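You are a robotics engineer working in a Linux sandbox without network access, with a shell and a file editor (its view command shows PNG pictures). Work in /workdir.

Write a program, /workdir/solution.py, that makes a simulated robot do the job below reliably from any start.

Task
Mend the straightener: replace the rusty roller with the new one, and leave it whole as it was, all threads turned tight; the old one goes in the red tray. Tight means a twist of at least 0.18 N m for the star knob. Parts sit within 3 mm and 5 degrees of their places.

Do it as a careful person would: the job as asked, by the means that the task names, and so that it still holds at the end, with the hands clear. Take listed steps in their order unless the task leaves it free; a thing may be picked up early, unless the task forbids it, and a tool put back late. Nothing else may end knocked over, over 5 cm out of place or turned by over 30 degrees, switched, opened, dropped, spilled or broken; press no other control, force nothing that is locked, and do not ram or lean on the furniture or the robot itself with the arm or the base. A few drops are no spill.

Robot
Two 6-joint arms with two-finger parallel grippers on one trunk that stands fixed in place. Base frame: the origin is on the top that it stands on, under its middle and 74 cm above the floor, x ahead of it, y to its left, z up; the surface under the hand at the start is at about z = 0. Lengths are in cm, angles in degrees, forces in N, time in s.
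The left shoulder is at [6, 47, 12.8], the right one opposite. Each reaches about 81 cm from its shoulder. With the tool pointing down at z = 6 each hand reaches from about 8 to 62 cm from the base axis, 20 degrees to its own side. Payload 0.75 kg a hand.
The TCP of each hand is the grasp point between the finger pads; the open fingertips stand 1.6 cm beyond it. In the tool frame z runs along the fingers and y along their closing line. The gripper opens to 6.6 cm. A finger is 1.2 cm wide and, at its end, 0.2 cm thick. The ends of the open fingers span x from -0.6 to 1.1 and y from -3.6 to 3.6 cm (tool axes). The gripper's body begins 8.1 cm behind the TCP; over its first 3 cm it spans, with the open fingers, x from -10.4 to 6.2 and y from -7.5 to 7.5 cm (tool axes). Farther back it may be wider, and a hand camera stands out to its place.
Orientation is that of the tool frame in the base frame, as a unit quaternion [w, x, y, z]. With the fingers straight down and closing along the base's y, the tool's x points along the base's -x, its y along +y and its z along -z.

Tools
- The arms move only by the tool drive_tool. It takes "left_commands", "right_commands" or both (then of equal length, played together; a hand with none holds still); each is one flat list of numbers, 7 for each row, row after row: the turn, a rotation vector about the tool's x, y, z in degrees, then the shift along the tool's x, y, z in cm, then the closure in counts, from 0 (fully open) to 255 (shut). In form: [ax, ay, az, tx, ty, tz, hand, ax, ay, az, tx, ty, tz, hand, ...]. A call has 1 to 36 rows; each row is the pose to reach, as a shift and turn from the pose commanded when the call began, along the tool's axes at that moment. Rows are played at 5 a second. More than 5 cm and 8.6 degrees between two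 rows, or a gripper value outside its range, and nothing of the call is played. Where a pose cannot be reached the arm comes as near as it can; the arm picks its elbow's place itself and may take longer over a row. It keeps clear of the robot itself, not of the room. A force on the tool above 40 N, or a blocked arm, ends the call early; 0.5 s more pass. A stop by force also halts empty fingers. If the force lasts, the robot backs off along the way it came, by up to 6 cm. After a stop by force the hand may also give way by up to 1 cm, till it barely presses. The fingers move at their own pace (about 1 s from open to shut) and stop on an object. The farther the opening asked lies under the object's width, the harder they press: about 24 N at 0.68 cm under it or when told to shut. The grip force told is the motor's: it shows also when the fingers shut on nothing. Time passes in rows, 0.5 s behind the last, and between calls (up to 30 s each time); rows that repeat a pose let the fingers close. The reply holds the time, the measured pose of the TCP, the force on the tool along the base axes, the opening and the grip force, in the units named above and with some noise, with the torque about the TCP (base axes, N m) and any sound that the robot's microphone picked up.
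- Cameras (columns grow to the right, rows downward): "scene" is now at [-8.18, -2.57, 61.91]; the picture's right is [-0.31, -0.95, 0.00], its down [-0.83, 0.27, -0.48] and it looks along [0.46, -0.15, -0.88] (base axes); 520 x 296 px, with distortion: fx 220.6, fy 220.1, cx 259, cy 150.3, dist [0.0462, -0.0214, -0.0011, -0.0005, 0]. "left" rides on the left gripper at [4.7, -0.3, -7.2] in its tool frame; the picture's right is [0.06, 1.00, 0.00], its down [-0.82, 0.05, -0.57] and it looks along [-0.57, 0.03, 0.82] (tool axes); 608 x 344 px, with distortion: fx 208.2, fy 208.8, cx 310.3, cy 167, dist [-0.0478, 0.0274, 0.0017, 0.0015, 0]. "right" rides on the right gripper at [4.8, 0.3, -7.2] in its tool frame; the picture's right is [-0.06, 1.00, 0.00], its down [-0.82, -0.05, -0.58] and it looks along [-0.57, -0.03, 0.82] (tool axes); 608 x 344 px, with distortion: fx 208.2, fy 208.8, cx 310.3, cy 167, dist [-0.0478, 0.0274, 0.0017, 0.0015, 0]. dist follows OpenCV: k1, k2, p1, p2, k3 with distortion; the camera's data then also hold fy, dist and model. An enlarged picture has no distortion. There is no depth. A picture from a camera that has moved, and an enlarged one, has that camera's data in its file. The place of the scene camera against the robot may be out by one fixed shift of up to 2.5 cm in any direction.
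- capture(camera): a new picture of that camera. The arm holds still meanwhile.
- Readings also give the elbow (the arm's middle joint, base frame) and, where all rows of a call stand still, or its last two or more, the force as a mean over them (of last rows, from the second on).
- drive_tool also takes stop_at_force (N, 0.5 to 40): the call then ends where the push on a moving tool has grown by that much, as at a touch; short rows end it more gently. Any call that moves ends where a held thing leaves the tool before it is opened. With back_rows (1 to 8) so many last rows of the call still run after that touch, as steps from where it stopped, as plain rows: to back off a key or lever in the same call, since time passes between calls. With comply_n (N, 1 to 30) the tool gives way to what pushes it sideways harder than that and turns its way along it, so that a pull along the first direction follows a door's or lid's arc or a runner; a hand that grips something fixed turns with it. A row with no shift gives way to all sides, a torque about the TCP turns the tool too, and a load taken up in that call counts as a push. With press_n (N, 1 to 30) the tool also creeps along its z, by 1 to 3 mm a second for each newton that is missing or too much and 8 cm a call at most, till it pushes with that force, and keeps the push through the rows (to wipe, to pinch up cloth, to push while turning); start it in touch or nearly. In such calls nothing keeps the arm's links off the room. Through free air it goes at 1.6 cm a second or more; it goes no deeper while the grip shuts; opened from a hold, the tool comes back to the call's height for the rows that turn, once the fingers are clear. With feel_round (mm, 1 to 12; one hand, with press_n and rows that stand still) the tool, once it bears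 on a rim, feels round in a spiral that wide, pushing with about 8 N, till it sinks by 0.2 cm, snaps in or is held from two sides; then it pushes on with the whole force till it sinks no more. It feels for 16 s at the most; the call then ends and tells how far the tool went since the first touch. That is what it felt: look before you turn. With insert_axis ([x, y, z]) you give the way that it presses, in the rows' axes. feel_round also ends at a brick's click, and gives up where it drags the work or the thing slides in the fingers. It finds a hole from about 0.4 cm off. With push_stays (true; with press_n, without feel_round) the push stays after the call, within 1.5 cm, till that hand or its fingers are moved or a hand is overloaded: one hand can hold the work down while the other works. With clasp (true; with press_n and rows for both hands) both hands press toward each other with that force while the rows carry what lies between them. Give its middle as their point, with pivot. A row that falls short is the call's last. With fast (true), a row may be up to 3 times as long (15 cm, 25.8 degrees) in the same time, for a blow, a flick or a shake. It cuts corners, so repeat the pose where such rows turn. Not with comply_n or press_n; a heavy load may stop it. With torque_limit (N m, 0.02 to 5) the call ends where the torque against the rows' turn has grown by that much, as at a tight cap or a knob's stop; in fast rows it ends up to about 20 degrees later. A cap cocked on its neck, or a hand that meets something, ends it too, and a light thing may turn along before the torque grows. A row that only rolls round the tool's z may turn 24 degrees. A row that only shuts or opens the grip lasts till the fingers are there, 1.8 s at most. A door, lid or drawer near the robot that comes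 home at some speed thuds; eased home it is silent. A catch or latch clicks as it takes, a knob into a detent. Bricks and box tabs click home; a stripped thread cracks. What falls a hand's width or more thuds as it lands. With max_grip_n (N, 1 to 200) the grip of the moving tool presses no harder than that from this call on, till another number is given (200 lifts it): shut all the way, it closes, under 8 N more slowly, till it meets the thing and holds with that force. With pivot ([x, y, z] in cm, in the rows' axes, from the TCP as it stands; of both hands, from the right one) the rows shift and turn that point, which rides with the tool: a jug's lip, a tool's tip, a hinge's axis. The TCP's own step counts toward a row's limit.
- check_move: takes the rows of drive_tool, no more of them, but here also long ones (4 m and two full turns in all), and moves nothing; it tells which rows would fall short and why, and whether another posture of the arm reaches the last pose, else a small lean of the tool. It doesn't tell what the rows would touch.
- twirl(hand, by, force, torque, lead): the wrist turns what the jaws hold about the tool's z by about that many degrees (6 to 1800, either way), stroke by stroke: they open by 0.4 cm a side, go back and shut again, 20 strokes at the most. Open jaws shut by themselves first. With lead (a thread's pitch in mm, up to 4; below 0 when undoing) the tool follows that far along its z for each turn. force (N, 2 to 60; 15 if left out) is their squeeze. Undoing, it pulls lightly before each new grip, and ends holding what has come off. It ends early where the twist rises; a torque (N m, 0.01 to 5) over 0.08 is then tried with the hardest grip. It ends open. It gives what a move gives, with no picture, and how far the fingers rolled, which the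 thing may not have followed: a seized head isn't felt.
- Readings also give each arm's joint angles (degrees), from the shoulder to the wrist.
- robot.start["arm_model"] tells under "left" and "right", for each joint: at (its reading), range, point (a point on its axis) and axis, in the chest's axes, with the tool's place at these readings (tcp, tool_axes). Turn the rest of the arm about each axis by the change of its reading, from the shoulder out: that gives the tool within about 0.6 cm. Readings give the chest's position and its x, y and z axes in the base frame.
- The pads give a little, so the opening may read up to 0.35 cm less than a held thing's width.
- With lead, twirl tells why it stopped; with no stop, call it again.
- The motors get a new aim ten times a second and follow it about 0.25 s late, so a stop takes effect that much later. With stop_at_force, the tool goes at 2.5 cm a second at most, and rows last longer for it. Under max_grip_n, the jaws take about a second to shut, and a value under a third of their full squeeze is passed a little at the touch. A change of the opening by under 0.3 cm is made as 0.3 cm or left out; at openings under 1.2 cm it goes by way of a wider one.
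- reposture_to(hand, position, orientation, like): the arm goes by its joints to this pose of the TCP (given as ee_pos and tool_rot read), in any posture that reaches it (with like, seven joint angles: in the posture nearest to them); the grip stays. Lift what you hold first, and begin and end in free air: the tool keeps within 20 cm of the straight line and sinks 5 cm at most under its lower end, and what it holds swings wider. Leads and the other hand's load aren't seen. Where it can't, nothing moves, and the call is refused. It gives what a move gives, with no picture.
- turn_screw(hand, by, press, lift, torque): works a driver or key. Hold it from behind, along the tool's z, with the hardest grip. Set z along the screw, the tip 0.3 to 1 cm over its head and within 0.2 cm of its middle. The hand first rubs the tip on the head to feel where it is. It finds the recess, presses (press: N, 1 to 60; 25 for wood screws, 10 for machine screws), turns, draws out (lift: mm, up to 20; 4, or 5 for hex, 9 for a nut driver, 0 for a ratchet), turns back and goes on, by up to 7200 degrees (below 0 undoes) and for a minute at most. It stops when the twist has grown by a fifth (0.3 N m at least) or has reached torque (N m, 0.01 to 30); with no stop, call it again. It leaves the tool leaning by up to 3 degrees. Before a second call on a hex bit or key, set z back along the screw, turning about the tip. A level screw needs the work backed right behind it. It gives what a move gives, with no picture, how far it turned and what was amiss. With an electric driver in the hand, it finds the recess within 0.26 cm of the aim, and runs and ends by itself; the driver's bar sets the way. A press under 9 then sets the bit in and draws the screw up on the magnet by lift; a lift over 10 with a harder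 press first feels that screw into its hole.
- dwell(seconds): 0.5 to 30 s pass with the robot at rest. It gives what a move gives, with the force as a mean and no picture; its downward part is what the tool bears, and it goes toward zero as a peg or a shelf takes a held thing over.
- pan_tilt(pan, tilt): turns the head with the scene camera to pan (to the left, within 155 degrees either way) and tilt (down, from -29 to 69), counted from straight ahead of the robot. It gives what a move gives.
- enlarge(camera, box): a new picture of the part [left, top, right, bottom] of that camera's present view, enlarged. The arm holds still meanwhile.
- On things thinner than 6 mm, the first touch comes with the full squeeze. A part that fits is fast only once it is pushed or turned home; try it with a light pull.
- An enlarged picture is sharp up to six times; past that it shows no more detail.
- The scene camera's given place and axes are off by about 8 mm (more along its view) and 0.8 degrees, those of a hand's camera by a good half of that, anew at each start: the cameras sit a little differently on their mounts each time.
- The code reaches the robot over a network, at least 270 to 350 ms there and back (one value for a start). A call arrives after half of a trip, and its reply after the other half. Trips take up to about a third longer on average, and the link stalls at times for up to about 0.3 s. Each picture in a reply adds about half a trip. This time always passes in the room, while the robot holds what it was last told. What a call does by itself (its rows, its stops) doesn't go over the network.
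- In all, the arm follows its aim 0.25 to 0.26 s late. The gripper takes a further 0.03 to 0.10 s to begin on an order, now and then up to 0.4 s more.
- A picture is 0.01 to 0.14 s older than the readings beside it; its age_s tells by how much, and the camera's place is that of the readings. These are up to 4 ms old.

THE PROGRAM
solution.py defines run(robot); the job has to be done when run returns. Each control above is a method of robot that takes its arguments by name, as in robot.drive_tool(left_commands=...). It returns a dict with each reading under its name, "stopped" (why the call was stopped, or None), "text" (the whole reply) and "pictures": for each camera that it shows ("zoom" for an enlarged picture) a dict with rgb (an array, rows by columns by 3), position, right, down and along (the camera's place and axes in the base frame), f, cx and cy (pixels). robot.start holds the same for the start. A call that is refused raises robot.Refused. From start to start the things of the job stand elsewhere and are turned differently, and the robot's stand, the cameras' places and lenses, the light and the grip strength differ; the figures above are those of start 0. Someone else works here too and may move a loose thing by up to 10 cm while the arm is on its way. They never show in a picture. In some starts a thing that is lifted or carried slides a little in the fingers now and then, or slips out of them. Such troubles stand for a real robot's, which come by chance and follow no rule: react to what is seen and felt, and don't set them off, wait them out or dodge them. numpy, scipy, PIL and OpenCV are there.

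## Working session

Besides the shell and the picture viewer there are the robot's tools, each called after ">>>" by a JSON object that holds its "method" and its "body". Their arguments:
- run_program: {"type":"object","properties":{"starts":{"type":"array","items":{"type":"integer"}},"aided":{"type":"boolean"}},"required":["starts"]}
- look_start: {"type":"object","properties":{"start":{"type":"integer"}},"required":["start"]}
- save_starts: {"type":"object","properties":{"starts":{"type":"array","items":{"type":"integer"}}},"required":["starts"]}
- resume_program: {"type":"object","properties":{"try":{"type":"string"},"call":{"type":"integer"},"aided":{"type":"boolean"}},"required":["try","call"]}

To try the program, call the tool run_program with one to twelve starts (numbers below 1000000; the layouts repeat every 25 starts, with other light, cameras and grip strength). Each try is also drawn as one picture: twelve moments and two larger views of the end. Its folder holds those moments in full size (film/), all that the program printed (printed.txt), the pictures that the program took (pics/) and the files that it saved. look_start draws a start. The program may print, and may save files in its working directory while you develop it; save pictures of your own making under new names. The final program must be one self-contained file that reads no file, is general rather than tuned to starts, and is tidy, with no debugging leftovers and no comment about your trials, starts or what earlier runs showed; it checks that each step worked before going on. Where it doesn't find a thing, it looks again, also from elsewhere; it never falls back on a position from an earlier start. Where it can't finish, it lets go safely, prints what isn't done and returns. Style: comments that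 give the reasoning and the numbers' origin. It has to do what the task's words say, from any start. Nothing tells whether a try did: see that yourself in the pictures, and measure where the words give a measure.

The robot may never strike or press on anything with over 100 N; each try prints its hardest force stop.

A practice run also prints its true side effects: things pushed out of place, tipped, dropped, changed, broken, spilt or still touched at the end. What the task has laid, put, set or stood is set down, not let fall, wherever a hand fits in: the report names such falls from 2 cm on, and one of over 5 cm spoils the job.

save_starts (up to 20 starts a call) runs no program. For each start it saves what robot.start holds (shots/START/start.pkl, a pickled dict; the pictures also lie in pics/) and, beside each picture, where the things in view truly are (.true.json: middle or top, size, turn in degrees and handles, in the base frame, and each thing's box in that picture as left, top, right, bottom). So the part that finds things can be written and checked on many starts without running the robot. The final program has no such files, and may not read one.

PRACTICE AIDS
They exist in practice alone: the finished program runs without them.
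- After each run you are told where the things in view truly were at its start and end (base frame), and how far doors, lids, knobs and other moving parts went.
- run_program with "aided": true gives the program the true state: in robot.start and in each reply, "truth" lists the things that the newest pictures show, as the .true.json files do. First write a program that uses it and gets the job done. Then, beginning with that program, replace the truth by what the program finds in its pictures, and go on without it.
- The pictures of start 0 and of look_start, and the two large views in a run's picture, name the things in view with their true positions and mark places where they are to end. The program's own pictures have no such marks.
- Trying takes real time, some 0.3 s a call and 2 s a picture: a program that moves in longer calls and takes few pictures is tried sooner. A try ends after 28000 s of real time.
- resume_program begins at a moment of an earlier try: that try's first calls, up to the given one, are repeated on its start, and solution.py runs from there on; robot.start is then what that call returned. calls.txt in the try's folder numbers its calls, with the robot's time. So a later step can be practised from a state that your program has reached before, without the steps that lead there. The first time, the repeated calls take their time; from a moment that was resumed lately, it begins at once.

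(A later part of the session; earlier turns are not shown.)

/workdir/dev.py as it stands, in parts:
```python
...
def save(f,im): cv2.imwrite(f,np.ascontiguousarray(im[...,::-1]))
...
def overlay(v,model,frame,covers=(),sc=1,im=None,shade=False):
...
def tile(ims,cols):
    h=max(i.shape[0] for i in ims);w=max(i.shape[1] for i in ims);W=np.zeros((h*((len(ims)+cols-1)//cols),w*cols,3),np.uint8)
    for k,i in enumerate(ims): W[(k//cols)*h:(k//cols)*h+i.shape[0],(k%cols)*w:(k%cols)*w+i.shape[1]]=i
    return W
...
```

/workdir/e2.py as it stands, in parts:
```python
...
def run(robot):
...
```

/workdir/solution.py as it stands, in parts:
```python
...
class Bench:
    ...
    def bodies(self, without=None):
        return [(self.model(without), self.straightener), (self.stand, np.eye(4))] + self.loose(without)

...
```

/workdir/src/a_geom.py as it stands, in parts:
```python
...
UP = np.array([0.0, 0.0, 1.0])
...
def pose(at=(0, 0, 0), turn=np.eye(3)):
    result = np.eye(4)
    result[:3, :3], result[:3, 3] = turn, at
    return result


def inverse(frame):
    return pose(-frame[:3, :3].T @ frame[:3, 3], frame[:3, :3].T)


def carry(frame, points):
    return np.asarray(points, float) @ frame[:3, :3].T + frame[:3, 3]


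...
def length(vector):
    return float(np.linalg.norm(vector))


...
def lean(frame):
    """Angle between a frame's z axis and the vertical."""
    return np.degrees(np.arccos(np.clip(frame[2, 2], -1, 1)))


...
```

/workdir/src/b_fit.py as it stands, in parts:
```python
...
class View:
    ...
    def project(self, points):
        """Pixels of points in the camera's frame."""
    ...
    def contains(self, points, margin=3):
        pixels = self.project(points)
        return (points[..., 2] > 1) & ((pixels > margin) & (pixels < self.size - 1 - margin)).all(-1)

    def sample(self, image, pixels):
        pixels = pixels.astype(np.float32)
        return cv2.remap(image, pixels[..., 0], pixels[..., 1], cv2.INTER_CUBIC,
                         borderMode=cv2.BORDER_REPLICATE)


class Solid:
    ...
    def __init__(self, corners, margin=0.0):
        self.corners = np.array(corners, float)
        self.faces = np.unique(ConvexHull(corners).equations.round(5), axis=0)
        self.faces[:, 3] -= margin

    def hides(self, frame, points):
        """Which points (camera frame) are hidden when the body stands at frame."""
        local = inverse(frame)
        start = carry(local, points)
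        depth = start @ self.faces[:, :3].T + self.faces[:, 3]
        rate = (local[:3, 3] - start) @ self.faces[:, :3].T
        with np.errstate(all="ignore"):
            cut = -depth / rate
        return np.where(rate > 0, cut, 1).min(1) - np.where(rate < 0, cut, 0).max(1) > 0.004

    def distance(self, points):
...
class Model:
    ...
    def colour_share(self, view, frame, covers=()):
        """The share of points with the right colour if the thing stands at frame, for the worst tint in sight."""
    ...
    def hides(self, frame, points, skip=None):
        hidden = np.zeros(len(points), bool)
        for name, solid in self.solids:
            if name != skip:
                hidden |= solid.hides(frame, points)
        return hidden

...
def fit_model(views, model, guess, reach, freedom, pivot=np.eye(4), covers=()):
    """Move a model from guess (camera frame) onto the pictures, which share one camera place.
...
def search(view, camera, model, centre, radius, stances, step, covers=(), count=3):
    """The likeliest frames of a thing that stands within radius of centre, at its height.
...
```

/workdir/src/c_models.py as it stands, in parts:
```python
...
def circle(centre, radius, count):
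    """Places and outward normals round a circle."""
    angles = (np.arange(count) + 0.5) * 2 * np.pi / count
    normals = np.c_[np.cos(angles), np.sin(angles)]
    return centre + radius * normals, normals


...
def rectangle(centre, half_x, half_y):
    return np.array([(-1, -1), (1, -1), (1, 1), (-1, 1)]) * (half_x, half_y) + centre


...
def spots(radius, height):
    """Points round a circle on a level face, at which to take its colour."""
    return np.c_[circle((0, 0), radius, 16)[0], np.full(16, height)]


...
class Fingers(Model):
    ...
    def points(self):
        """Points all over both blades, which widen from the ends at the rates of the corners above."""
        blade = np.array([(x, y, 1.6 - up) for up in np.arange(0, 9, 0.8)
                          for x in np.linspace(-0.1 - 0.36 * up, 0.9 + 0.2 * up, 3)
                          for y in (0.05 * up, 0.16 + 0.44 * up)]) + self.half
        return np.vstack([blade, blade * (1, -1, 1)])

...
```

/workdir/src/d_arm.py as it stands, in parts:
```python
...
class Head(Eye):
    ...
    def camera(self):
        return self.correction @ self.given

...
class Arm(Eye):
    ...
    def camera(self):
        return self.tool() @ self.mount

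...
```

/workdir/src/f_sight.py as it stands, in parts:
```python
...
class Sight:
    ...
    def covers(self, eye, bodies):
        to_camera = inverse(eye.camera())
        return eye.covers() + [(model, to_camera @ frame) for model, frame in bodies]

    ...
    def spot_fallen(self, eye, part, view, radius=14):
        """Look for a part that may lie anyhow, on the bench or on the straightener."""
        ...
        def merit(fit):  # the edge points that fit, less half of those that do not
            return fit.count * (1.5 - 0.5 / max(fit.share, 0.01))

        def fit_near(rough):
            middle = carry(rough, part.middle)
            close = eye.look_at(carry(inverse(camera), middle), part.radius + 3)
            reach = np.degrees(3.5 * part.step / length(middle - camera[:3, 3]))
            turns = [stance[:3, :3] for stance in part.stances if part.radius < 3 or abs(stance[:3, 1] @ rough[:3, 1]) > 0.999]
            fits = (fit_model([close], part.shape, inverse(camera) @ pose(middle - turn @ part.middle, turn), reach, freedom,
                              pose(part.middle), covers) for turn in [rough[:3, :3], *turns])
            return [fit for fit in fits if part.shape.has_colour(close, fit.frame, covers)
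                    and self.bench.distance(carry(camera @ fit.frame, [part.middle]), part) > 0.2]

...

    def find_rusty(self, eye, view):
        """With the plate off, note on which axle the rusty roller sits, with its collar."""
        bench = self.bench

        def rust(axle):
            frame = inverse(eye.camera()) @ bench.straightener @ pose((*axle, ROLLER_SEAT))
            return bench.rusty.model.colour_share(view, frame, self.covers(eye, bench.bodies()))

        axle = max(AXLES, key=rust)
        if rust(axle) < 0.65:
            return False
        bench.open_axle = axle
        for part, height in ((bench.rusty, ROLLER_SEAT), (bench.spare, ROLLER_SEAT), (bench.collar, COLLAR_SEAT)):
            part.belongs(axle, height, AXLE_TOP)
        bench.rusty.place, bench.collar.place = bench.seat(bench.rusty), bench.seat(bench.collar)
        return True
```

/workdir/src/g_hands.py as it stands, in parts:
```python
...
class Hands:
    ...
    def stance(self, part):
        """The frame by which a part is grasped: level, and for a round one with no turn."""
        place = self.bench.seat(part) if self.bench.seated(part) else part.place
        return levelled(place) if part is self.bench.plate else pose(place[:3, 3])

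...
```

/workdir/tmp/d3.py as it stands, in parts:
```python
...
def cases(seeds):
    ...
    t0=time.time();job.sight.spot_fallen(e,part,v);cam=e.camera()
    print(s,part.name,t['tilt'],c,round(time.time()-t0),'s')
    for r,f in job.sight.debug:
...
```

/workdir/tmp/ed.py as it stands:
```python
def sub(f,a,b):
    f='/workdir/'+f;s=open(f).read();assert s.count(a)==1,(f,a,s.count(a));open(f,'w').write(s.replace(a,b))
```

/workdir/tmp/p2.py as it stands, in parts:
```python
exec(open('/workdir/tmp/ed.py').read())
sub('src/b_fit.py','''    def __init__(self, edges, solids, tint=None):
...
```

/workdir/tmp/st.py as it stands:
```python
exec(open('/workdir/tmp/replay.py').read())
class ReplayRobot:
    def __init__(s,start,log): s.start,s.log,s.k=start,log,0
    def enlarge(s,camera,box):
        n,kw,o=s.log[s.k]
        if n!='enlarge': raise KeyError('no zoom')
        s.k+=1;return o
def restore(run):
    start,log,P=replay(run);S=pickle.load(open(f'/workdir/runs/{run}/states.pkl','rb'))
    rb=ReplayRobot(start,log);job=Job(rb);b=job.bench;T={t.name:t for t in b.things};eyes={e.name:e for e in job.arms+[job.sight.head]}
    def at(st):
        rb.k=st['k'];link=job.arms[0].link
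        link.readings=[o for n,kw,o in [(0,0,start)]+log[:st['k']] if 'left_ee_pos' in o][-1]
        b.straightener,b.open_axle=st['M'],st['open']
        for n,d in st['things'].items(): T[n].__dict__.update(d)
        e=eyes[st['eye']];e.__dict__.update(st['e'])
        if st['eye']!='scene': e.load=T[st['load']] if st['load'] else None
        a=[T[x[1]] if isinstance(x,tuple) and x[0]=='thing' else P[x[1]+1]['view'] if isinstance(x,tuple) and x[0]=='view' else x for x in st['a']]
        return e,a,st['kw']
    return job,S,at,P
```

```bash
cd /workdir; pkill -INT -f d3.py; sleep 3; cat tmp/a.txt tmp/b.txt | cut -c1-150
```

```text
64 first star knob 0 [ 15.62 -22.28   7.8 ] 122 s
    rough [ 1.66 -3.34 -6.45] 45 None
    rough [ 1.66 14.26 -5.88] 135 [ 2.07 14.44 -5.63] 78 n50 0.58 m32
    rough [ 1.06 -2.94 -4.44] 45 [ 1.08 -2.74 -4.27] 38 n58 0.32 m-5
    rough [-5.14  2.06 -4.44] 45 [-5.5   2.44 -4.39] 79 n89 0.39 m20
    rough [ 0.06  0.26 -0.65] 0 [-0.    0.09  0.04] 0 n174 0.78 m150
    rough [19.26 13.26  0.2 ] 135 [19.21 13.09  0.18] 132 n80 0.33 m-3
64 first star knob 0 [ 15.62 -22.28   7.8 ] 127 s
    rough [ 1.66 -2.94 -6.44] 45 None
    rough [ 1.86  0.66 -6.14] 90 None
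    rough [ 0.86 -2.94 -4.44] 45 [ 1.09 -2.84 -4.45] 38 n51 0.27 m-20
    rough [ 1.06 -1.74 -4.14] 90 [ 1.49 -1.97 -4.08] 75 n77 0.38 m13
    rough [ 0.06  0.26 -0.65] 0 [-0.01  0.07  0.03] 0 n182 0.82 m162
    rough [-0.54 -3.34 -0.35] 45 [-0.15 -3.39 -0.66] 90 n61 0.28 m-18
64 bridge plate 1 [13.85 -9.76  6.7 ] 60 s
    rough [-0.68  1.01 -3.65] 40 None
    rough [ 0.82  9.01 -5.4 ] 180 None
    rough [ 4.32 -1.49 -1.78] 40 [ 4.31 -1.58 -1.85] 49 n29 0.11 m-90
    rough [-2.18 -9.99 -3.19] 140 [ -2.14 -10.07  -3.23] 40 n6 0.15 m-10
    rough [-0.18 -0.49  0.7 ] 0 [-0.04 -0.02  0.19] 1 n250 0.74 m206
    rough [ 3.82 -1.49  2.32] 40 [ 3.73 -1.69  2.  ] 55 n43 0.15 m-78
64 collar 0 [  9.4  -14.01   2.5 ] 74 s
    rough [-0.19  0.41 -2.  ] 0 None
    rough [ 0.09 -0.01  0.  ] 0 [-0.02  0.02  0.02] 1 n71 0.61 m48
    rough [ 0.09 -1.27  4.57] 30 None
    rough [10.31 -2.11  4.57] 30 [10.31 -2.05  4.38] 65 n22 0.24 m-13
64 collar 0 [  9.4  -14.01   2.5 ] 102 s
    rough [-0.05  0.69 -1.42] 90 None
    rough [ 0.09 -0.01  0.47] 30 [-0.    0.04  0.12] 1 n78 0.67 m59
    rough [10.45 -0.71  0.47] 30 [10.44 -0.75  0.43] 56 n28 0.32 m-2
    rough [ 8.77 -0.85  4.57] 30 [ 8.51 -1.23  5.08] 44 n42 0.36 m5
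    rough [ 8.77 -2.39  4.79] 60 [ 8.73 -2.34  5.  ] 51 n25 0.28 m-6
64 rusty roller 15 [11.85 -9.54  6.5 ] 99 s
    rough [-0.05  0.09 -4.24] 60 [-0.14  0.48 -4.13] 50 n28 0.19 m-32
    rough [ 3.55  2.97 -4.24] 60 None
    rough [ 0.13  0.99 -2.62] 30 [ 0.1   1.16 -2.36] 30 n53 0.30 m-8
    rough [ 0.13  0.09 -2.24] 60 None
    rough [-0.05 -0.09  0.6 ] 0 [-0.04 -0.   -0.  ] 15 n135 0.73 m110
    rough [ 0.31 15.93  1.48] 30 [ 0.25 16.24  1.45] 36 n84 0.46 m34
64 rusty roller 15 [11.85 -9.54  6.5 ] 153 s
    rough [-0.23  2.25 -4.62] 30 [-0.2   2.16 -4.35] 40 n32 0.28 m-10
    rough [ 0.67  0.45 -4.24] 60 [ 0.28  0.59 -3.87] 76 n29 0.24 m-18
    rough [ 0.13  0.27 -2.62] 30 None
    rough [-0.05  1.53 -2.62] 30 [ 0.12  1.18 -2.1 ] 33 n56 0.32 m-4
    rough [-0.05 -0.09  0.6 ] 0 [-0.03  0.03  0.02] 15 n140 0.76 m118
    rough [ 0.31 15.21  1.48] 30 [ 0.36 15.23  1.61] 33 n83 0.45 m32
64 new roller 0 [ -0.5  -13.81   1.  ] 138 s
    rough [-0.1   0.05  0.  ] 0 [ 0.    0.11 -0.14] 3 n124 0.67 m94
    rough [ 0.98 10.31  0.88] 30 None
    rough [-0.28 -0.31  2.  ] 0 [ 0.15 -0.19  1.17] 19 n56 0.30 m-8
    rough [ 9.08 -3.01  3.26] 60 [ 9.18 -3.14  3.14] 35 n47 0.26 m-21
    rough [-0.46 -1.75  6.98] 30 [-0.55 -1.66  6.64] 51 n17 0.12 m-45
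    rough [-1.18 -0.67  7.36] 60 [-1.36 -0.94  7.15] 89 n14 0.10 m-52
64 new roller 0 [ -0.5  -13.81   1.  ] 119 s
    rough [-0.1   0.05  0.  ] 0 [-0.08  0.16 -0.2 ] 3 n125 0.68 m96
    rough [ 15.2  -11.47   1.26] 60 None
    rough [-0.64 -1.21  2.88] 30 [-0.88 -1.18  2.97] 81 n14 0.10 m-51
    rough [12.86  9.95  2.88] 30 None
    rough [5.48 7.79 6.98] 30 [5.3  7.72 7.22] 55 n32 0.22 m-24
    rough [6.2  4.73 6.98] 30 [6.07 4.56 7.08] 31 n51 0.29 m-11
69 first star knob 180 [ 21.02 -27.63   1.1 ] 98 s
    rough [ 0.08 -0.03 -0.05] 180 [ 0.07 -0.07  0.11] 179 n141 0.56 m86
    rough [-10.72   2.57   0.25] 45 None
    rough [-0.12 -0.43  1.95] 180 [ 0.07 -0.07  0.12] 179 n136 0.54 m79
    rough [-9.72  1.97  2.25] 45 [-9.77  1.8   2.52] 47 n58 0.30 m-11
    rough [8.08 4.97 6.9 ] 135 [8.36 5.2  6.84] 149 n97 0.35 m6
    rough [ 9.28 12.57  6.92] 135 [ 9.31 12.53  6.71] 124 n84 0.32 m-6
69 first star knob 180 [ 21.02 -27.63   1.1 ] 121 s
    rough [ 0.28 -0.03 -0.05] 180 [ 0.25 -0.22  0.39] 179 n121 0.48 m56
    rough [-10.72   2.37   0.26] 45 None
    rough [ 0.28 -0.83  1.95] 180 [ 0.25 -0.23  0.4 ] 179 n132 0.53 m73
    rough [-8.52  0.97  2.56] 90 [-8.66  1.27  2.37] 9 n52 0.33 m-2
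    rough [-2.52 -0.23  6.35] 45 [-2.18 -0.31  6.9 ] 93 n49 0.25 m-26
    rough [-2.52 14.77  6.9 ] 135 [-2.58 14.9   6.89] 127 n50 0.22 m-37
69 bridge plate 1 [14.06 -9.53  6.7 ] 52 s
    rough [-0.64  1.53 -3.65] 40 [ 0.2   1.99 -3.85] 33 n93 0.61 m63
    rough [ 4.36  0.03 -3.78] 40 [ 4.83 -0.12 -3.63] 41 n18 0.11 m-58
    rough [ 0.36  0.03 -1.78] 40 [-0.05 -0.02  0.26] 1 n231 0.67 m174
    rough [ 4.36 -1.47 -1.78] 40 [ 4.32 -1.62 -1.94] 48 n28 0.10 m-92
    rough [-0.14 -0.47  0.7 ] 0 [-0.04 -0.03  0.28] 0 n227 0.66 m168
    rough [ 3.86 -0.47  0.7 ] 0 [ 3.96 -0.46  0.65] 32 n53 0.19 m-57
Traceback (most recent call last):
  File "/workdir/tmp/d3.py", line 22, in <module>
    t0=time.time();job.sight.spot_fallen(e,part,v);cam=e.camera()
                   ~~~~~~~~~~~~~~~~~~~~~^^^^^^^^^^
  File "/workdir/src/f_sight.py", line 117, in spot_fallen
    roughs = [rough for height in (0, BASE_TOP, KNOB_SEAT) for rough in search(
                                                                        ~~~~~~^
  File "/workdir/src/b_fit.py", line 273, in search
    slope = slopes(level, channel)[:, row:row + size, column:column + size]
            ~~~~~~^^^^^^^^^^^^^^^^
  File "/workdir/src/b_fit.py", line 257, in slopes
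    pixels, shown = layer(level)
                    ~~~~~^^^^^^^
  File "/workdir/src/b_fit.py", line 253, in layer
    return view.project(points), view.contains(points) & uncovered(points.reshape(-1, 3), covers).reshape(xs.shape)
                                                         ~~~~~~~~~^^^^^^^^^^^^^^^^^^^^^^^^^^^^^^^
  File "/workdir/src/b_fit.py", line 167, in uncovered
    free &= ~model.hides(frame, points)
             ~~~~~~~~~~~^^^^^^^^^^^^^^^
  File "/workdir/src/b_fit.py", line 109, in hides
    hidden |= solid.hides(frame, points)
              ~~~~~~~~~~~^^^^^^^^^^^^^^^
  File "/workdir/src/b_fit.py", line 60, in hides
    with np.errstate(all="ignore"):
         ~~~~~~~~~~~^^^^^^^^^^^^^^
KeyboardInterrupt
```

```bash
cd /workdir && cat > tmp/p3.py <<'EOF'
exec(open('/workdir/tmp/ed.py').read())
sub('src/b_fit.py','''        self.faces[:, 3] -= margin
''','''        self.faces[:, 3] -= margin
        self.centre = self.corners.mean(0)
        self.radius = np.linalg.norm(self.corners - self.centre, axis=1).max() + 4 * margin
''')
sub('src/b_fit.py','''        local = inverse(frame)
        start = carry(local, points)
        depth = start @ self.faces[:, :3].T + self.faces[:, 3]
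        rate = (local[:3, 3] - start) @ self.faces[:, :3].T
        with np.errstate(all="ignore"):
            cut = -depth / rate
        return np.where(rate > 0, cut, 1).min(1) - np.where(rate < 0, cut, 0).max(1) > 0.004
''','''        centre = frame[:3, :3] @ self.centre + frame[:3, 3]
        hidden = (points @ centre) ** 2 > (centre @ centre - self.radius ** 2) * np.einsum("ij,ij->i", points, points)
        if hidden.any():  # only the rays that pass through its bounding ball need a closer look
            local = inverse(frame)
            start = carry(local, points[hidden])
            depth = start @ self.faces[:, :3].T + self.faces[:, 3]
            rate = (local[:3, 3] - start) @ self.faces[:, :3].T
            with np.errstate(all="ignore"):
                cut = -depth / rate
            hidden[hidden] = np.where(rate > 0, cut, 1).min(1) - np.where(rate < 0, cut, 0).max(1) > 0.004
        return hidden
''')
sub('src/f_sight.py','''            turns = [stance[:3, :3] for stance in part.stances if part.radius < 3 or abs(stance[:3, 1] @ rough[:3, 1]) > 0.999]
            fits = (fit_model([close], part.shape, inverse(camera) @ pose(middle - turn @ part.middle, turn), reach, freedom,
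                              pose(part.middle), covers) for turn in [rough[:3, :3], *turns])
''','''            foot = np.r_[middle[:2], carry(rough, part.shape.corners)[:, 2].min()]
            guesses = [rough, *search(close, camera, part.shape, foot, 4 * part.step, part.stances, part.step, covers, 1)]
            fits = (fit_model([close], part.shape, inverse(camera) @ guess, reach, freedom, pose(part.middle), covers)
                    for guess in guesses)
''')
EOF
python3 tmp/p3.py; export OMP_NUM_THREADS=1 OPENBLAS_NUM_THREADS=1; cat > tmp/d4.py <<'EOF'
exec(open('/workdir/tmp/d3.py').read().split("if __name__")[0])
import cProfile,pstats
g=cases([69]);s,job,e,part,v,z,t,c=next(g)
cProfile.run('job.sight.spot_fallen(e,part,v)','tmp/prof');pstats.Stats('tmp/prof').sort_stats('cumtime').print_stats(18)
EOF
timeout 500 python3 tmp/d4.py | cut -c1-150
```

```text
Tue Dec 29 13:09:49 2026    tmp/prof

         2502732 function calls (2498114 primitive calls) in 7.627 seconds

   Ordered by: cumulative time
   List reduced from 264 to 18 due to restriction <18>

   ncalls  tottime  percall  cumtime  percall filename:lineno(function)
        1    0.000    0.000    7.627    7.627 {built-in method builtins.exec}
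        1    0.000    0.000    7.627    7.627 <string>:1(<module>)
        1    0.002    0.002    7.627    7.627 /workdir/src/f_sight.py:99(spot_fallen)
        9    1.592    0.177    6.197    0.689 /workdir/src/b_fit.py:244(search)
        6    0.001    0.000    4.095    0.683 /workdir/src/f_sight.py:107(fit_near)
    35073    1.221    0.000    2.609    0.000 /workdir/src/b_fit.py:56(hides)
     8518    0.054    0.000    2.163    0.000 /workdir/src/b_fit.py:111(hides)
      655    0.011    0.000    2.120    0.003 /workdir/src/b_fit.py:169(uncovered)
      465    0.030    0.000    2.111    0.005 /workdir/src/b_fit.py:261(slopes)
      171    0.003    0.000    1.888    0.011 /workdir/src/b_fit.py:256(layer)
     5292    0.384    0.000    1.807    0.000 /workdir/src/b_fit.py:139(marks)
       18    0.000    0.000    1.374    0.076 /workdir/src/f_sight.py:113(<genexpr>)
       12    0.023    0.002    1.374    0.114 /workdir/src/b_fit.py:203(fit_model)
       72    0.016    0.000    0.798    0.011 /workdir/src/b_fit.py:177(match_edges)
    82255    0.647    0.000    0.647    0.000 {method 'reduce' of 'numpy.ufunc' objects}
    10600    0.508    0.000    0.583    0.000 /workdir/src/b_fit.py:25(project)
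      655    0.012    0.000    0.533    0.001 /workdir/src/c_models.py:211(hides)
     2028    0.043    0.000    0.531    0.000 /workdir/src/b_fit.py:216(misses)
```

```bash
cd /workdir && export OMP_NUM_THREADS=1 OPENBLAS_NUM_THREADS=1; python3 - <<'EOF'
s=open('tmp/d3.py').read()
i=s.index("    print(s,part.name")
s=s[:i]+'''    R=[(job.sight.merit(f),length(carry(cam@f.frame,part.middle)-c),lean(cam@f.frame),f) for r,f in job.sight.debug if f];R.sort(key=lambda r:-r[0])
    print(s,part.name[:9],t['tilt'],f'{time.time()-t0:.0f}s',' | '.join(f'm{m:.0f} d{d:.1f} t{l:.0f} n{f.count} {f.share:.2f}' for m,d,l,f in R[:3]),flush=True)
'''
open('tmp/d3.py','w').write(s)
EOF
(timeout 550 python3 tmp/d3.py 62 65 > tmp/a.txt 2>&1 & timeout 550 python3 tmp/d3.py 64 69 > tmp/b.txt 2>&1; wait); cat tmp/a.txt tmp/b.txt
```

```text
62 second st 180 13s m114 d0.1 t179 n159 0.64 | m106 d0.1 t179 n154 0.62 | m11 d19.5 t132 n100 0.36
62 second st 180 9s m126 d0.2 t180 n175 0.64 | m116 d0.2 t180 n169 0.62 | m-0 d19.1 t177 n89 0.33
62 first sta 180 9s m97 d0.2 t180 n156 0.57 | m84 d0.2 t180 n147 0.54 | m21 d12.7 t97 n100 0.39
62 first sta 180 8s m122 d0.1 t180 n173 0.63 | m116 d0.1 t180 n169 0.62 | m-31 d14.3 t133 n52 0.24
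62 bridge pl 12 32s m169 d0.1 t11 n228 0.66 | m160 d0.1 t11 n222 0.64 | m-100 d6.0 t36 n42 0.13
62 collar 0 7s 
62 collar 0 5s m-2 d11.0 t27 n18 0.32
62 rusty rol 0 9s m76 d21.6 t31 n112 0.61 | m24 d17.4 t35 n77 0.42 | m22 d16.8 t38 n76 0.41
62 rusty rol 0 9s m52 d13.8 t26 n96 0.52 | m18 d21.6 t25 n56 0.42 | m15 d13.9 t30 n54 0.41
62 new rolle 41 6s m74 d0.2 t42 n111 0.60 | m-26 d8.4 t54 n32 0.22 | m-27 d1.3 t56 n34 0.22
62 new rolle 41 7s m-17 d6.2 t10 n34 0.25 | m-40 d0.2 t61 n35 0.19 | m-46 d2.5 t63 n18 0.12
65 second st 44 10s m154 d0.5 t45 n181 0.77 | m154 d0.5 t45 n181 0.77 | m-3 d8.9 t142 n71 0.32
65 second st 44 12s m180 d0.9 t46 n202 0.82 | m3 d9.1 t47 n74 0.34 | m-26 d10.1 t46 n50 0.25
65 first sta 1 12s m9 d12.5 t99 n86 0.36 | m-3 d8.2 t79 n73 0.32 | m-16 d15.9 t136 n62 0.28
65 first sta 1 8s m126 d11.7 t180 n175 0.64 | m120 d11.8 t180 n171 0.62 | m-3 d15.5 t140 n57 0.32
65 bridge pl 1 32s m208 d0.2 t1 n250 0.75 | m-46 d6.0 t41 n40 0.19 | m-63 d3.9 t10 n68 0.21
65 new rolle 0 6s m70 d0.5 t6 n108 0.59 | m-14 d11.7 t65 n52 0.28 | m-21 d6.6 t66 n32 0.23
65 new rolle 0 7s m67 d0.7 t3 n106 0.58 | m6 d9.4 t59 n40 0.37 | m-3 d9.0 t89 n47 0.32
64 first sta 0 11s m146 d0.1 t0 n171 0.77 | m-3 d23.2 t132 n80 0.33 | m-25 d6.9 t45 n46 0.24
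64 first sta 0 8s m156 d0.1 t0 n178 0.80 | m-11 d5.3 t48 n29 0.27 | m-55 d5.4 t46 n38 0.17
64 bridge pl 1 31s m200 d0.2 t1 n246 0.73 | m-17 d10.6 t173 n37 0.25 | m-78 d4.6 t55 n43 0.15
64 collar 0 6s m-25 d11.3 t29 n22 0.19
64 collar 0 8s m65 d0.1 t1 n82 0.71 | m-12 d9.7 t60 n31 0.27 | m-14 d9.6 t65 n29 0.25
64 rusty rol 15 9s m106 d0.0 t15 n132 0.72 | m34 d16.3 t36 n84 0.46 | m-38 d2.5 t24 n34 0.19
64 rusty rol 15 8s m118 d0.0 t15 n140 0.76 | m32 d15.3 t33 n83 0.45 | m-9 d4.5 t30 n40 0.29
64 new rolle 0 7s m64 d0.2 t5 n104 0.57 | m-33 d10.1 t61 n39 0.21 | m-70 d2.9 t29 n15 0.08
64 new rolle 0 10s m96 d0.3 t3 n125 0.68 | m-27 d12.1 t62 n30 0.21 | m-60 d3.1 t20 n15 0.09
69 first sta 180 7s m86 d0.2 t179 n141 0.56 | m79 d0.2 t179 n136 0.54 | m11 d17.4 t99 n88 0.36
69 first sta 180 6s m73 d0.5 t179 n132 0.53 | m56 d0.5 t179 n121 0.48 | m-15 d9.2 t17 n54 0.28
69 bridge pl 1 43s m168 d0.3 t0 n227 0.66 | m50 d3.9 t20 n87 0.54 | m37 d2.0 t16 n103 0.44
69 collar 90 6s m14 d0.2 t92 n39 0.44
69 collar 90 7s m22 d0.2 t90 n53 0.46
69 rusty rol 90 8s m82 d0.2 t90 n116 0.63 | m82 d0.1 t90 n116 0.63 | m21 d20.6 t18 n29 0.63
69 rusty rol 90 6s 
69 new rolle 0 8s m54 d0.2 t7 n97 0.53 | m-16 d20.5 t28 n51 0.28 | m-29 d20.5 t88 n42 0.23
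69 new rolle 0 9s m58 d0.4 t3 n100 0.54 | m-17 d21.6 t63 n42 0.26 | m-42 d12.6 t59 n20 0.14
```

```bash
cd /workdir && export OMP_NUM_THREADS=1 OPENBLAS_NUM_THREADS=1; cat > tmp/d5.py <<'EOF'
exec(open('/workdir/tmp/d3.py').read().split("if __name__")[0])
ims=[]
want={62:('rusty','new'),64:('collar','rusty'),69:('rusty',)}
for s,job,e,part,v,z,t,c in cases(want):
    if not part.name.startswith(want[s]): continue
    job.sight.spot_fallen(e,part,v);cam=e.camera();im=v.rgb.copy()
    for r,f in job.sight.debug:
        p=v.project(carry(inverse(cam)@r,part.middle));cv2.circle(im,tuple(p.astype(int).tolist()),3,(0,255,255),1)
        if f and job.sight.merit(f)>20: overlay(v,part.shape,f.frame,im=im)
    p=v.project(carry(inverse(cam),c));cv2.drawMarker(im,tuple(p.astype(int).tolist()),(255,0,255),0,8);ims.append(im)
save('tmp/o.png',tile(ims,3))
EOF
timeout 500 python3 tmp/d5.py
```

```text
(no output)
```

View /workdir/tmp/o.png

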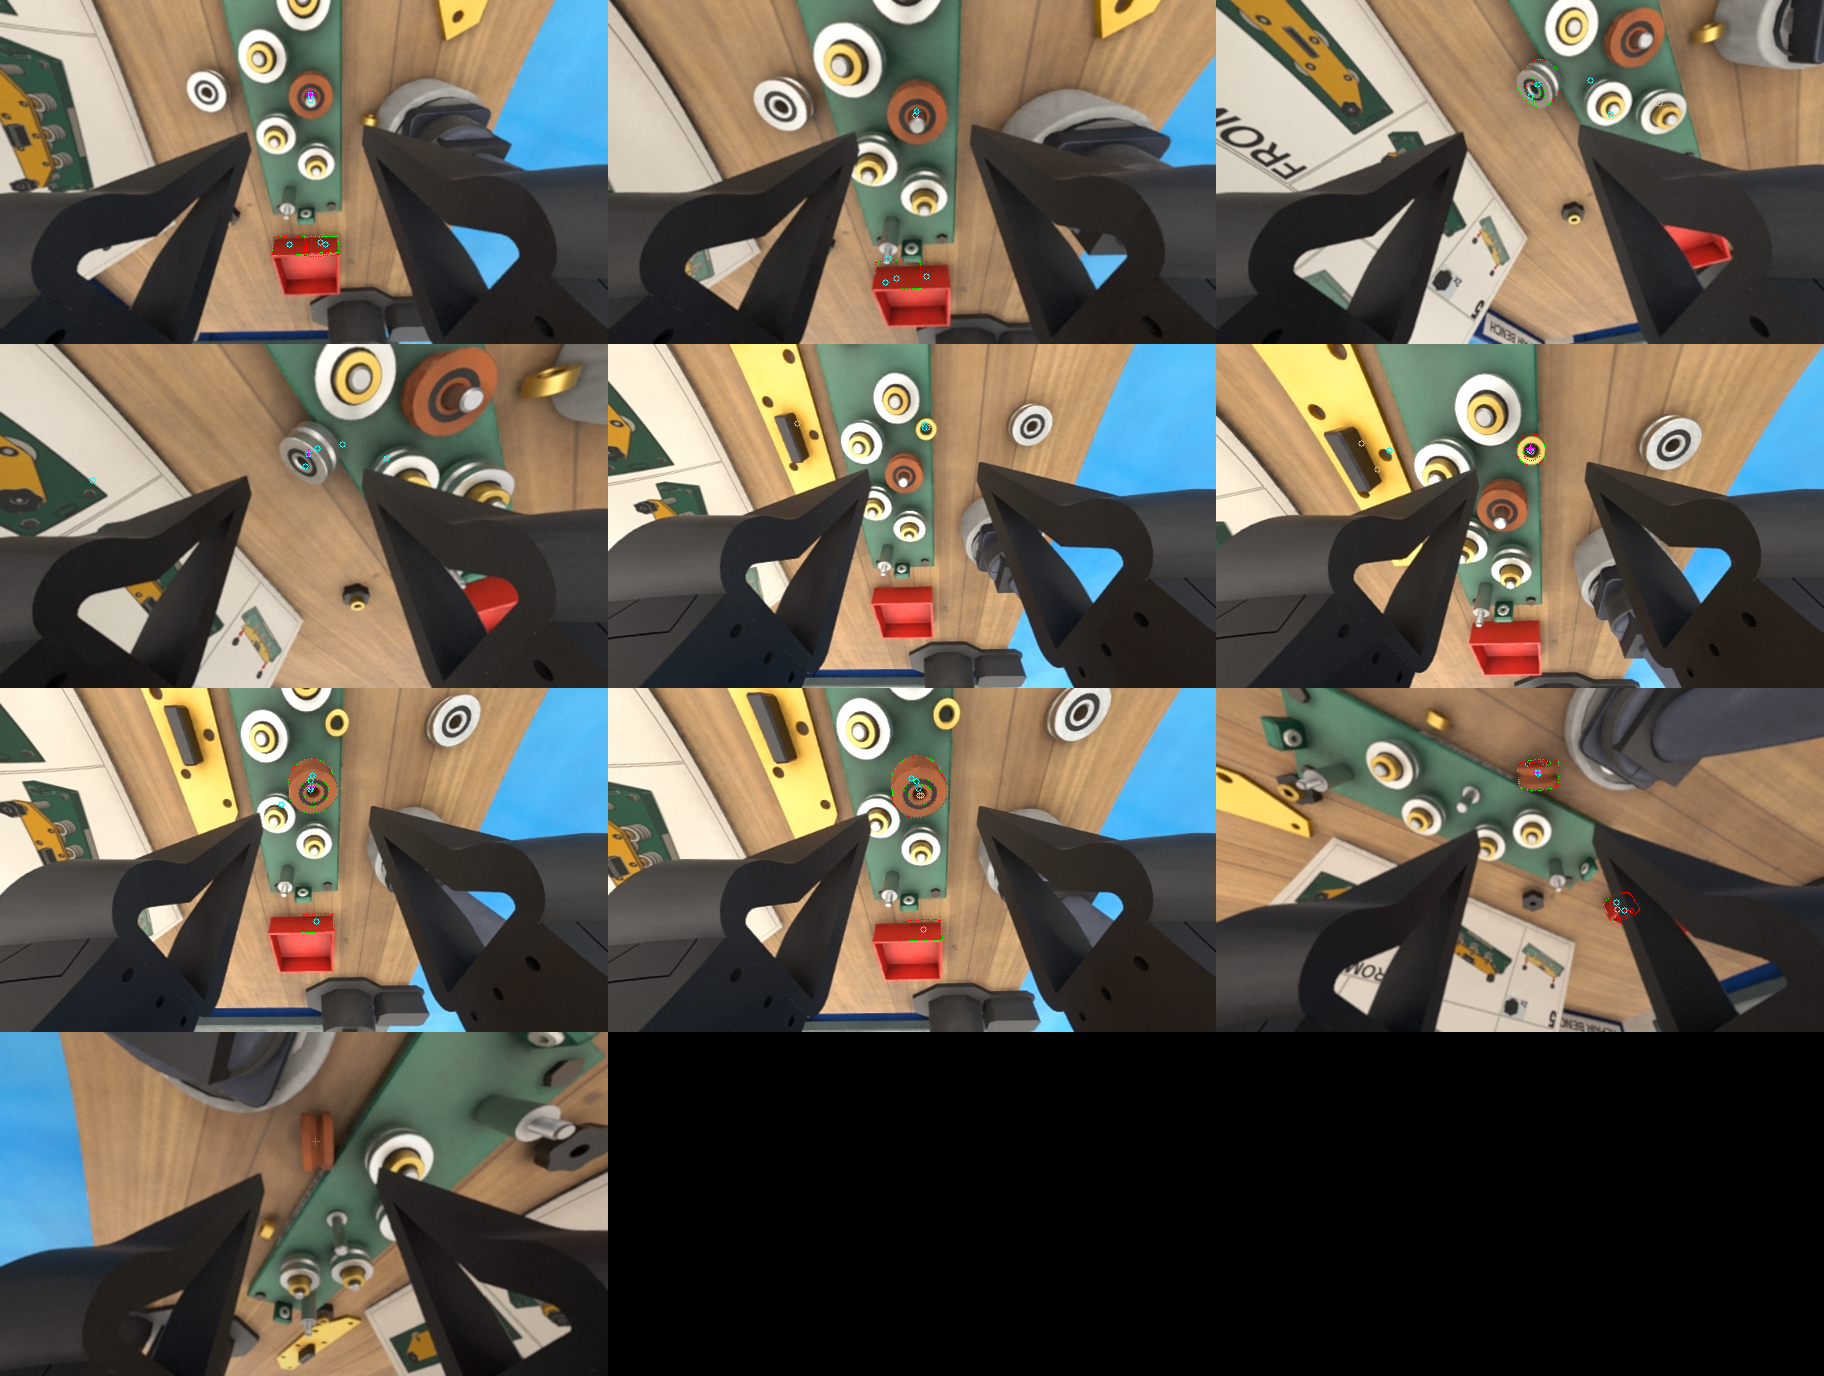

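```bash
cd /workdir && export OMP_NUM_THREADS=1 OPENBLAS_NUM_THREADS=1; cat > tmp/d6.py <<'EOF'
exec(open('/workdir/tmp/d3.py').read().split("if __name__")[0])
for s,job,e,part,v,z,t,c in cases([69]):
    if not part.name.startswith('rusty'): continue
    cam=e.camera();b=job.bench;q=carry(inverse(cam),[c,c+UP*2,c+(0,0,6)])
    print(cam[:3,3],c,[(type(m).__name__,[n for n,so in m.solids if so.hides(f,q)[0]]) for m,f in job.sight.covers(e,b.bodies(part))])
    print({k:v.sample(ch,v.project(q[:1])[None]).round(2) for k,ch in v.channels.items()})
import glob
for run in sorted(glob.glob('runs/014_*'))+sorted(glob.glob('runs/013_*'))[:6]:
    job,S,at,P=restore(run[5:]);b=job.bench
    st=[x for x in S if x['f']=='find_rusty']
    if not st: continue
    i=S.index(st[-1]);e,a,kw=at(S[i+1]);pl=b.rusty.place;e,a,kw=at(st[-1]);v=a[0];ic=inverse(e.camera())
    r=carry(ic@pl,spots(1.6,2));tr=carry(ic@b.tray.place,[(x,y,1.7) for x,y in rectangle((0,0),5.5,6.5)*(0.5,1)]+[(0,-6.5,1.7)]*3)
    w=carry(ic@b.straightener,[(x,y,0) for x in(-8,8) for y in(-6,-3,0,3,6)]);w=w[v.contains(w)]
    f=lambda p,ch:np.median(v.sample(v.channels[ch],v.project(p)[None])) if len(p) else np.nan
    tr=tr[v.contains(tr)]
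    print(run[-2:],' '.join(f'{n} g{f(p,"green"):.2f} y{f(p,"yellow"):.2f}' for n,p in(('rust',r),('tray',tr),('wood',w))))
EOF
timeout 500 python3 tmp/d6.py
```

```text
[ 2.75 -6.94 23.48] [ 7.23 -4.24  2.  ] [('Fingers', []), ('Model', []), ('Model', []), ('Model', []), ('Model', []), ('Model', []), ('Model', []), ('Model', []), ('Model', []), ('Model', [])]
{'light': array([[0.46]], dtype=float32), 'green': array([[-0.82]], dtype=float32), 'yellow': array([[0.3]], dtype=float32), 'warm': array([[0.65]], dtype=float32)}
[ 4.46  0.33 16.33] [ 7.23 -4.24  2.  ] [('Fingers', []), ('Model', []), ('Model', []), ('Model', []), ('Model', []), ('Model', []), ('Model', []), ('Model', []), ('Model', []), ('Model', [])]
{'light': array([[0.27]], dtype=float32), 'green': array([[-0.81]], dtype=float32), 'yellow': array([[0.3]], dtype=float32), 'warm': array([[0.65]], dtype=float32)}
50 rust g-0.80 y0.30 tray g-2.00 y0.16 wood g-0.35 y0.26
51 rust g-0.81 y0.30 tray g-2.00 y0.16 wood g-0.36 y0.26
52 rust g-0.77 y0.31 tray g-1.98 y0.16 wood g-0.33 y0.27
53 rust g-0.73 y0.27 tray g-1.96 y0.14 wood g-0.29 y0.23
54 rust g-0.68 y0.28 tray g-1.88 y0.15 wood g-0.24 y0.24
55 rust g-0.82 y0.32 tray g-2.04 y0.18 wood g-0.37 y0.27
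56 rust g-0.85 y0.31 tray g-2.03 y0.17 wood g-0.39 y0.27
59 rust g-0.71 y0.26 tray g-1.92 y0.14 wood g-0.28 y0.20
60 rust g-0.79 y0.33 tray g-2.00 y0.19 wood g-0.34 y0.30
37 rust g-0.77 y0.30 tray g-1.95 y0.17 wood g-0.32 y0.25
39 rust g-0.79 y0.30 tray g-2.02 y0.17 wood g-0.35 y0.26
40 rust g-0.80 y0.30 tray g-1.99 y0.18 wood g-0.35 y0.27
41 rust g-0.65 y0.27 tray g-1.87 y0.15 wood g-0.23 y0.22
42 rust g-0.79 y0.29 tray g-1.99 y0.17 wood g-0.35 y0.25
```

```bash
cd /workdir && export OMP_NUM_THREADS=1 OPENBLAS_NUM_THREADS=1; cat > tmp/d6.py <<'EOF'
exec(open('/workdir/tmp/d3.py').read().split("if __name__")[0])
for s,job,e,part,v,z,t,c in cases([69]):
    if not part.name.startswith('rusty'): continue
    cam=e.camera();b=job.bench;cov=job.sight.covers(e,b.bodies(part));print('guess',part.place[:3,3],'true',c)
    part.shape.has_colour=lambda *a:True
    for centre in (part.place[:2,3],c[:2]):
      for r in search(v,cam,part.shape,np.r_[centre,0],14,part.stances,part.step,cov,5):
        print('  ',carry(r,part.middle)-c,round(lean(r)),part.shape.colour_share(v,inverse(cam)@r,cov))
EOF
timeout 500 python3 tmp/d6.py
```

```text
guess [15.28  1.17  0.  ] true [ 7.23 -4.24  2.  ]
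   [-0.05  0.01  0.03] 90 0.7916666666666666
   [ 6.07  2.71 -0.12] 30 0.0
   [11.11 19.27 -0.12] 30 0.8
   [14.89  7.93 -0.12] 30 0.0
   [ 0.67 -7.91  0.26] 60 0.0
   [0.   0.   0.03] 90 0.9166666666666666
   [ -0.54 -10.08  -0.12] 30 0.0
   [ 6.12  2.7  -0.12] 30 0.0
   [  5.94 -13.32   0.26] 60 0.0
   [ 0.18 -7.74  0.03] 90 0.04
guess [15.28  1.17  0.  ] true [ 7.23 -4.24  2.  ]
   [-0.05  0.01  0.03] 90 0.625
   [15.97  4.33  0.03] 90 0.0
   [16.15  6.49  0.26] 60 0.0
   [13.81  4.69  0.26] 60 0.0
   [16.33  7.93  0.26] 60 0.0
   [0.18 0.   0.03] 90 0.5
   [-0.36  1.98  0.26] 60 0.3333333333333333
   [-0.36 -9.36 -0.12] 30 0.0625
   [-0.18 -6.84 -0.12] 30 0.0
   [13.68  5.76  0.26] 60 0.0
```

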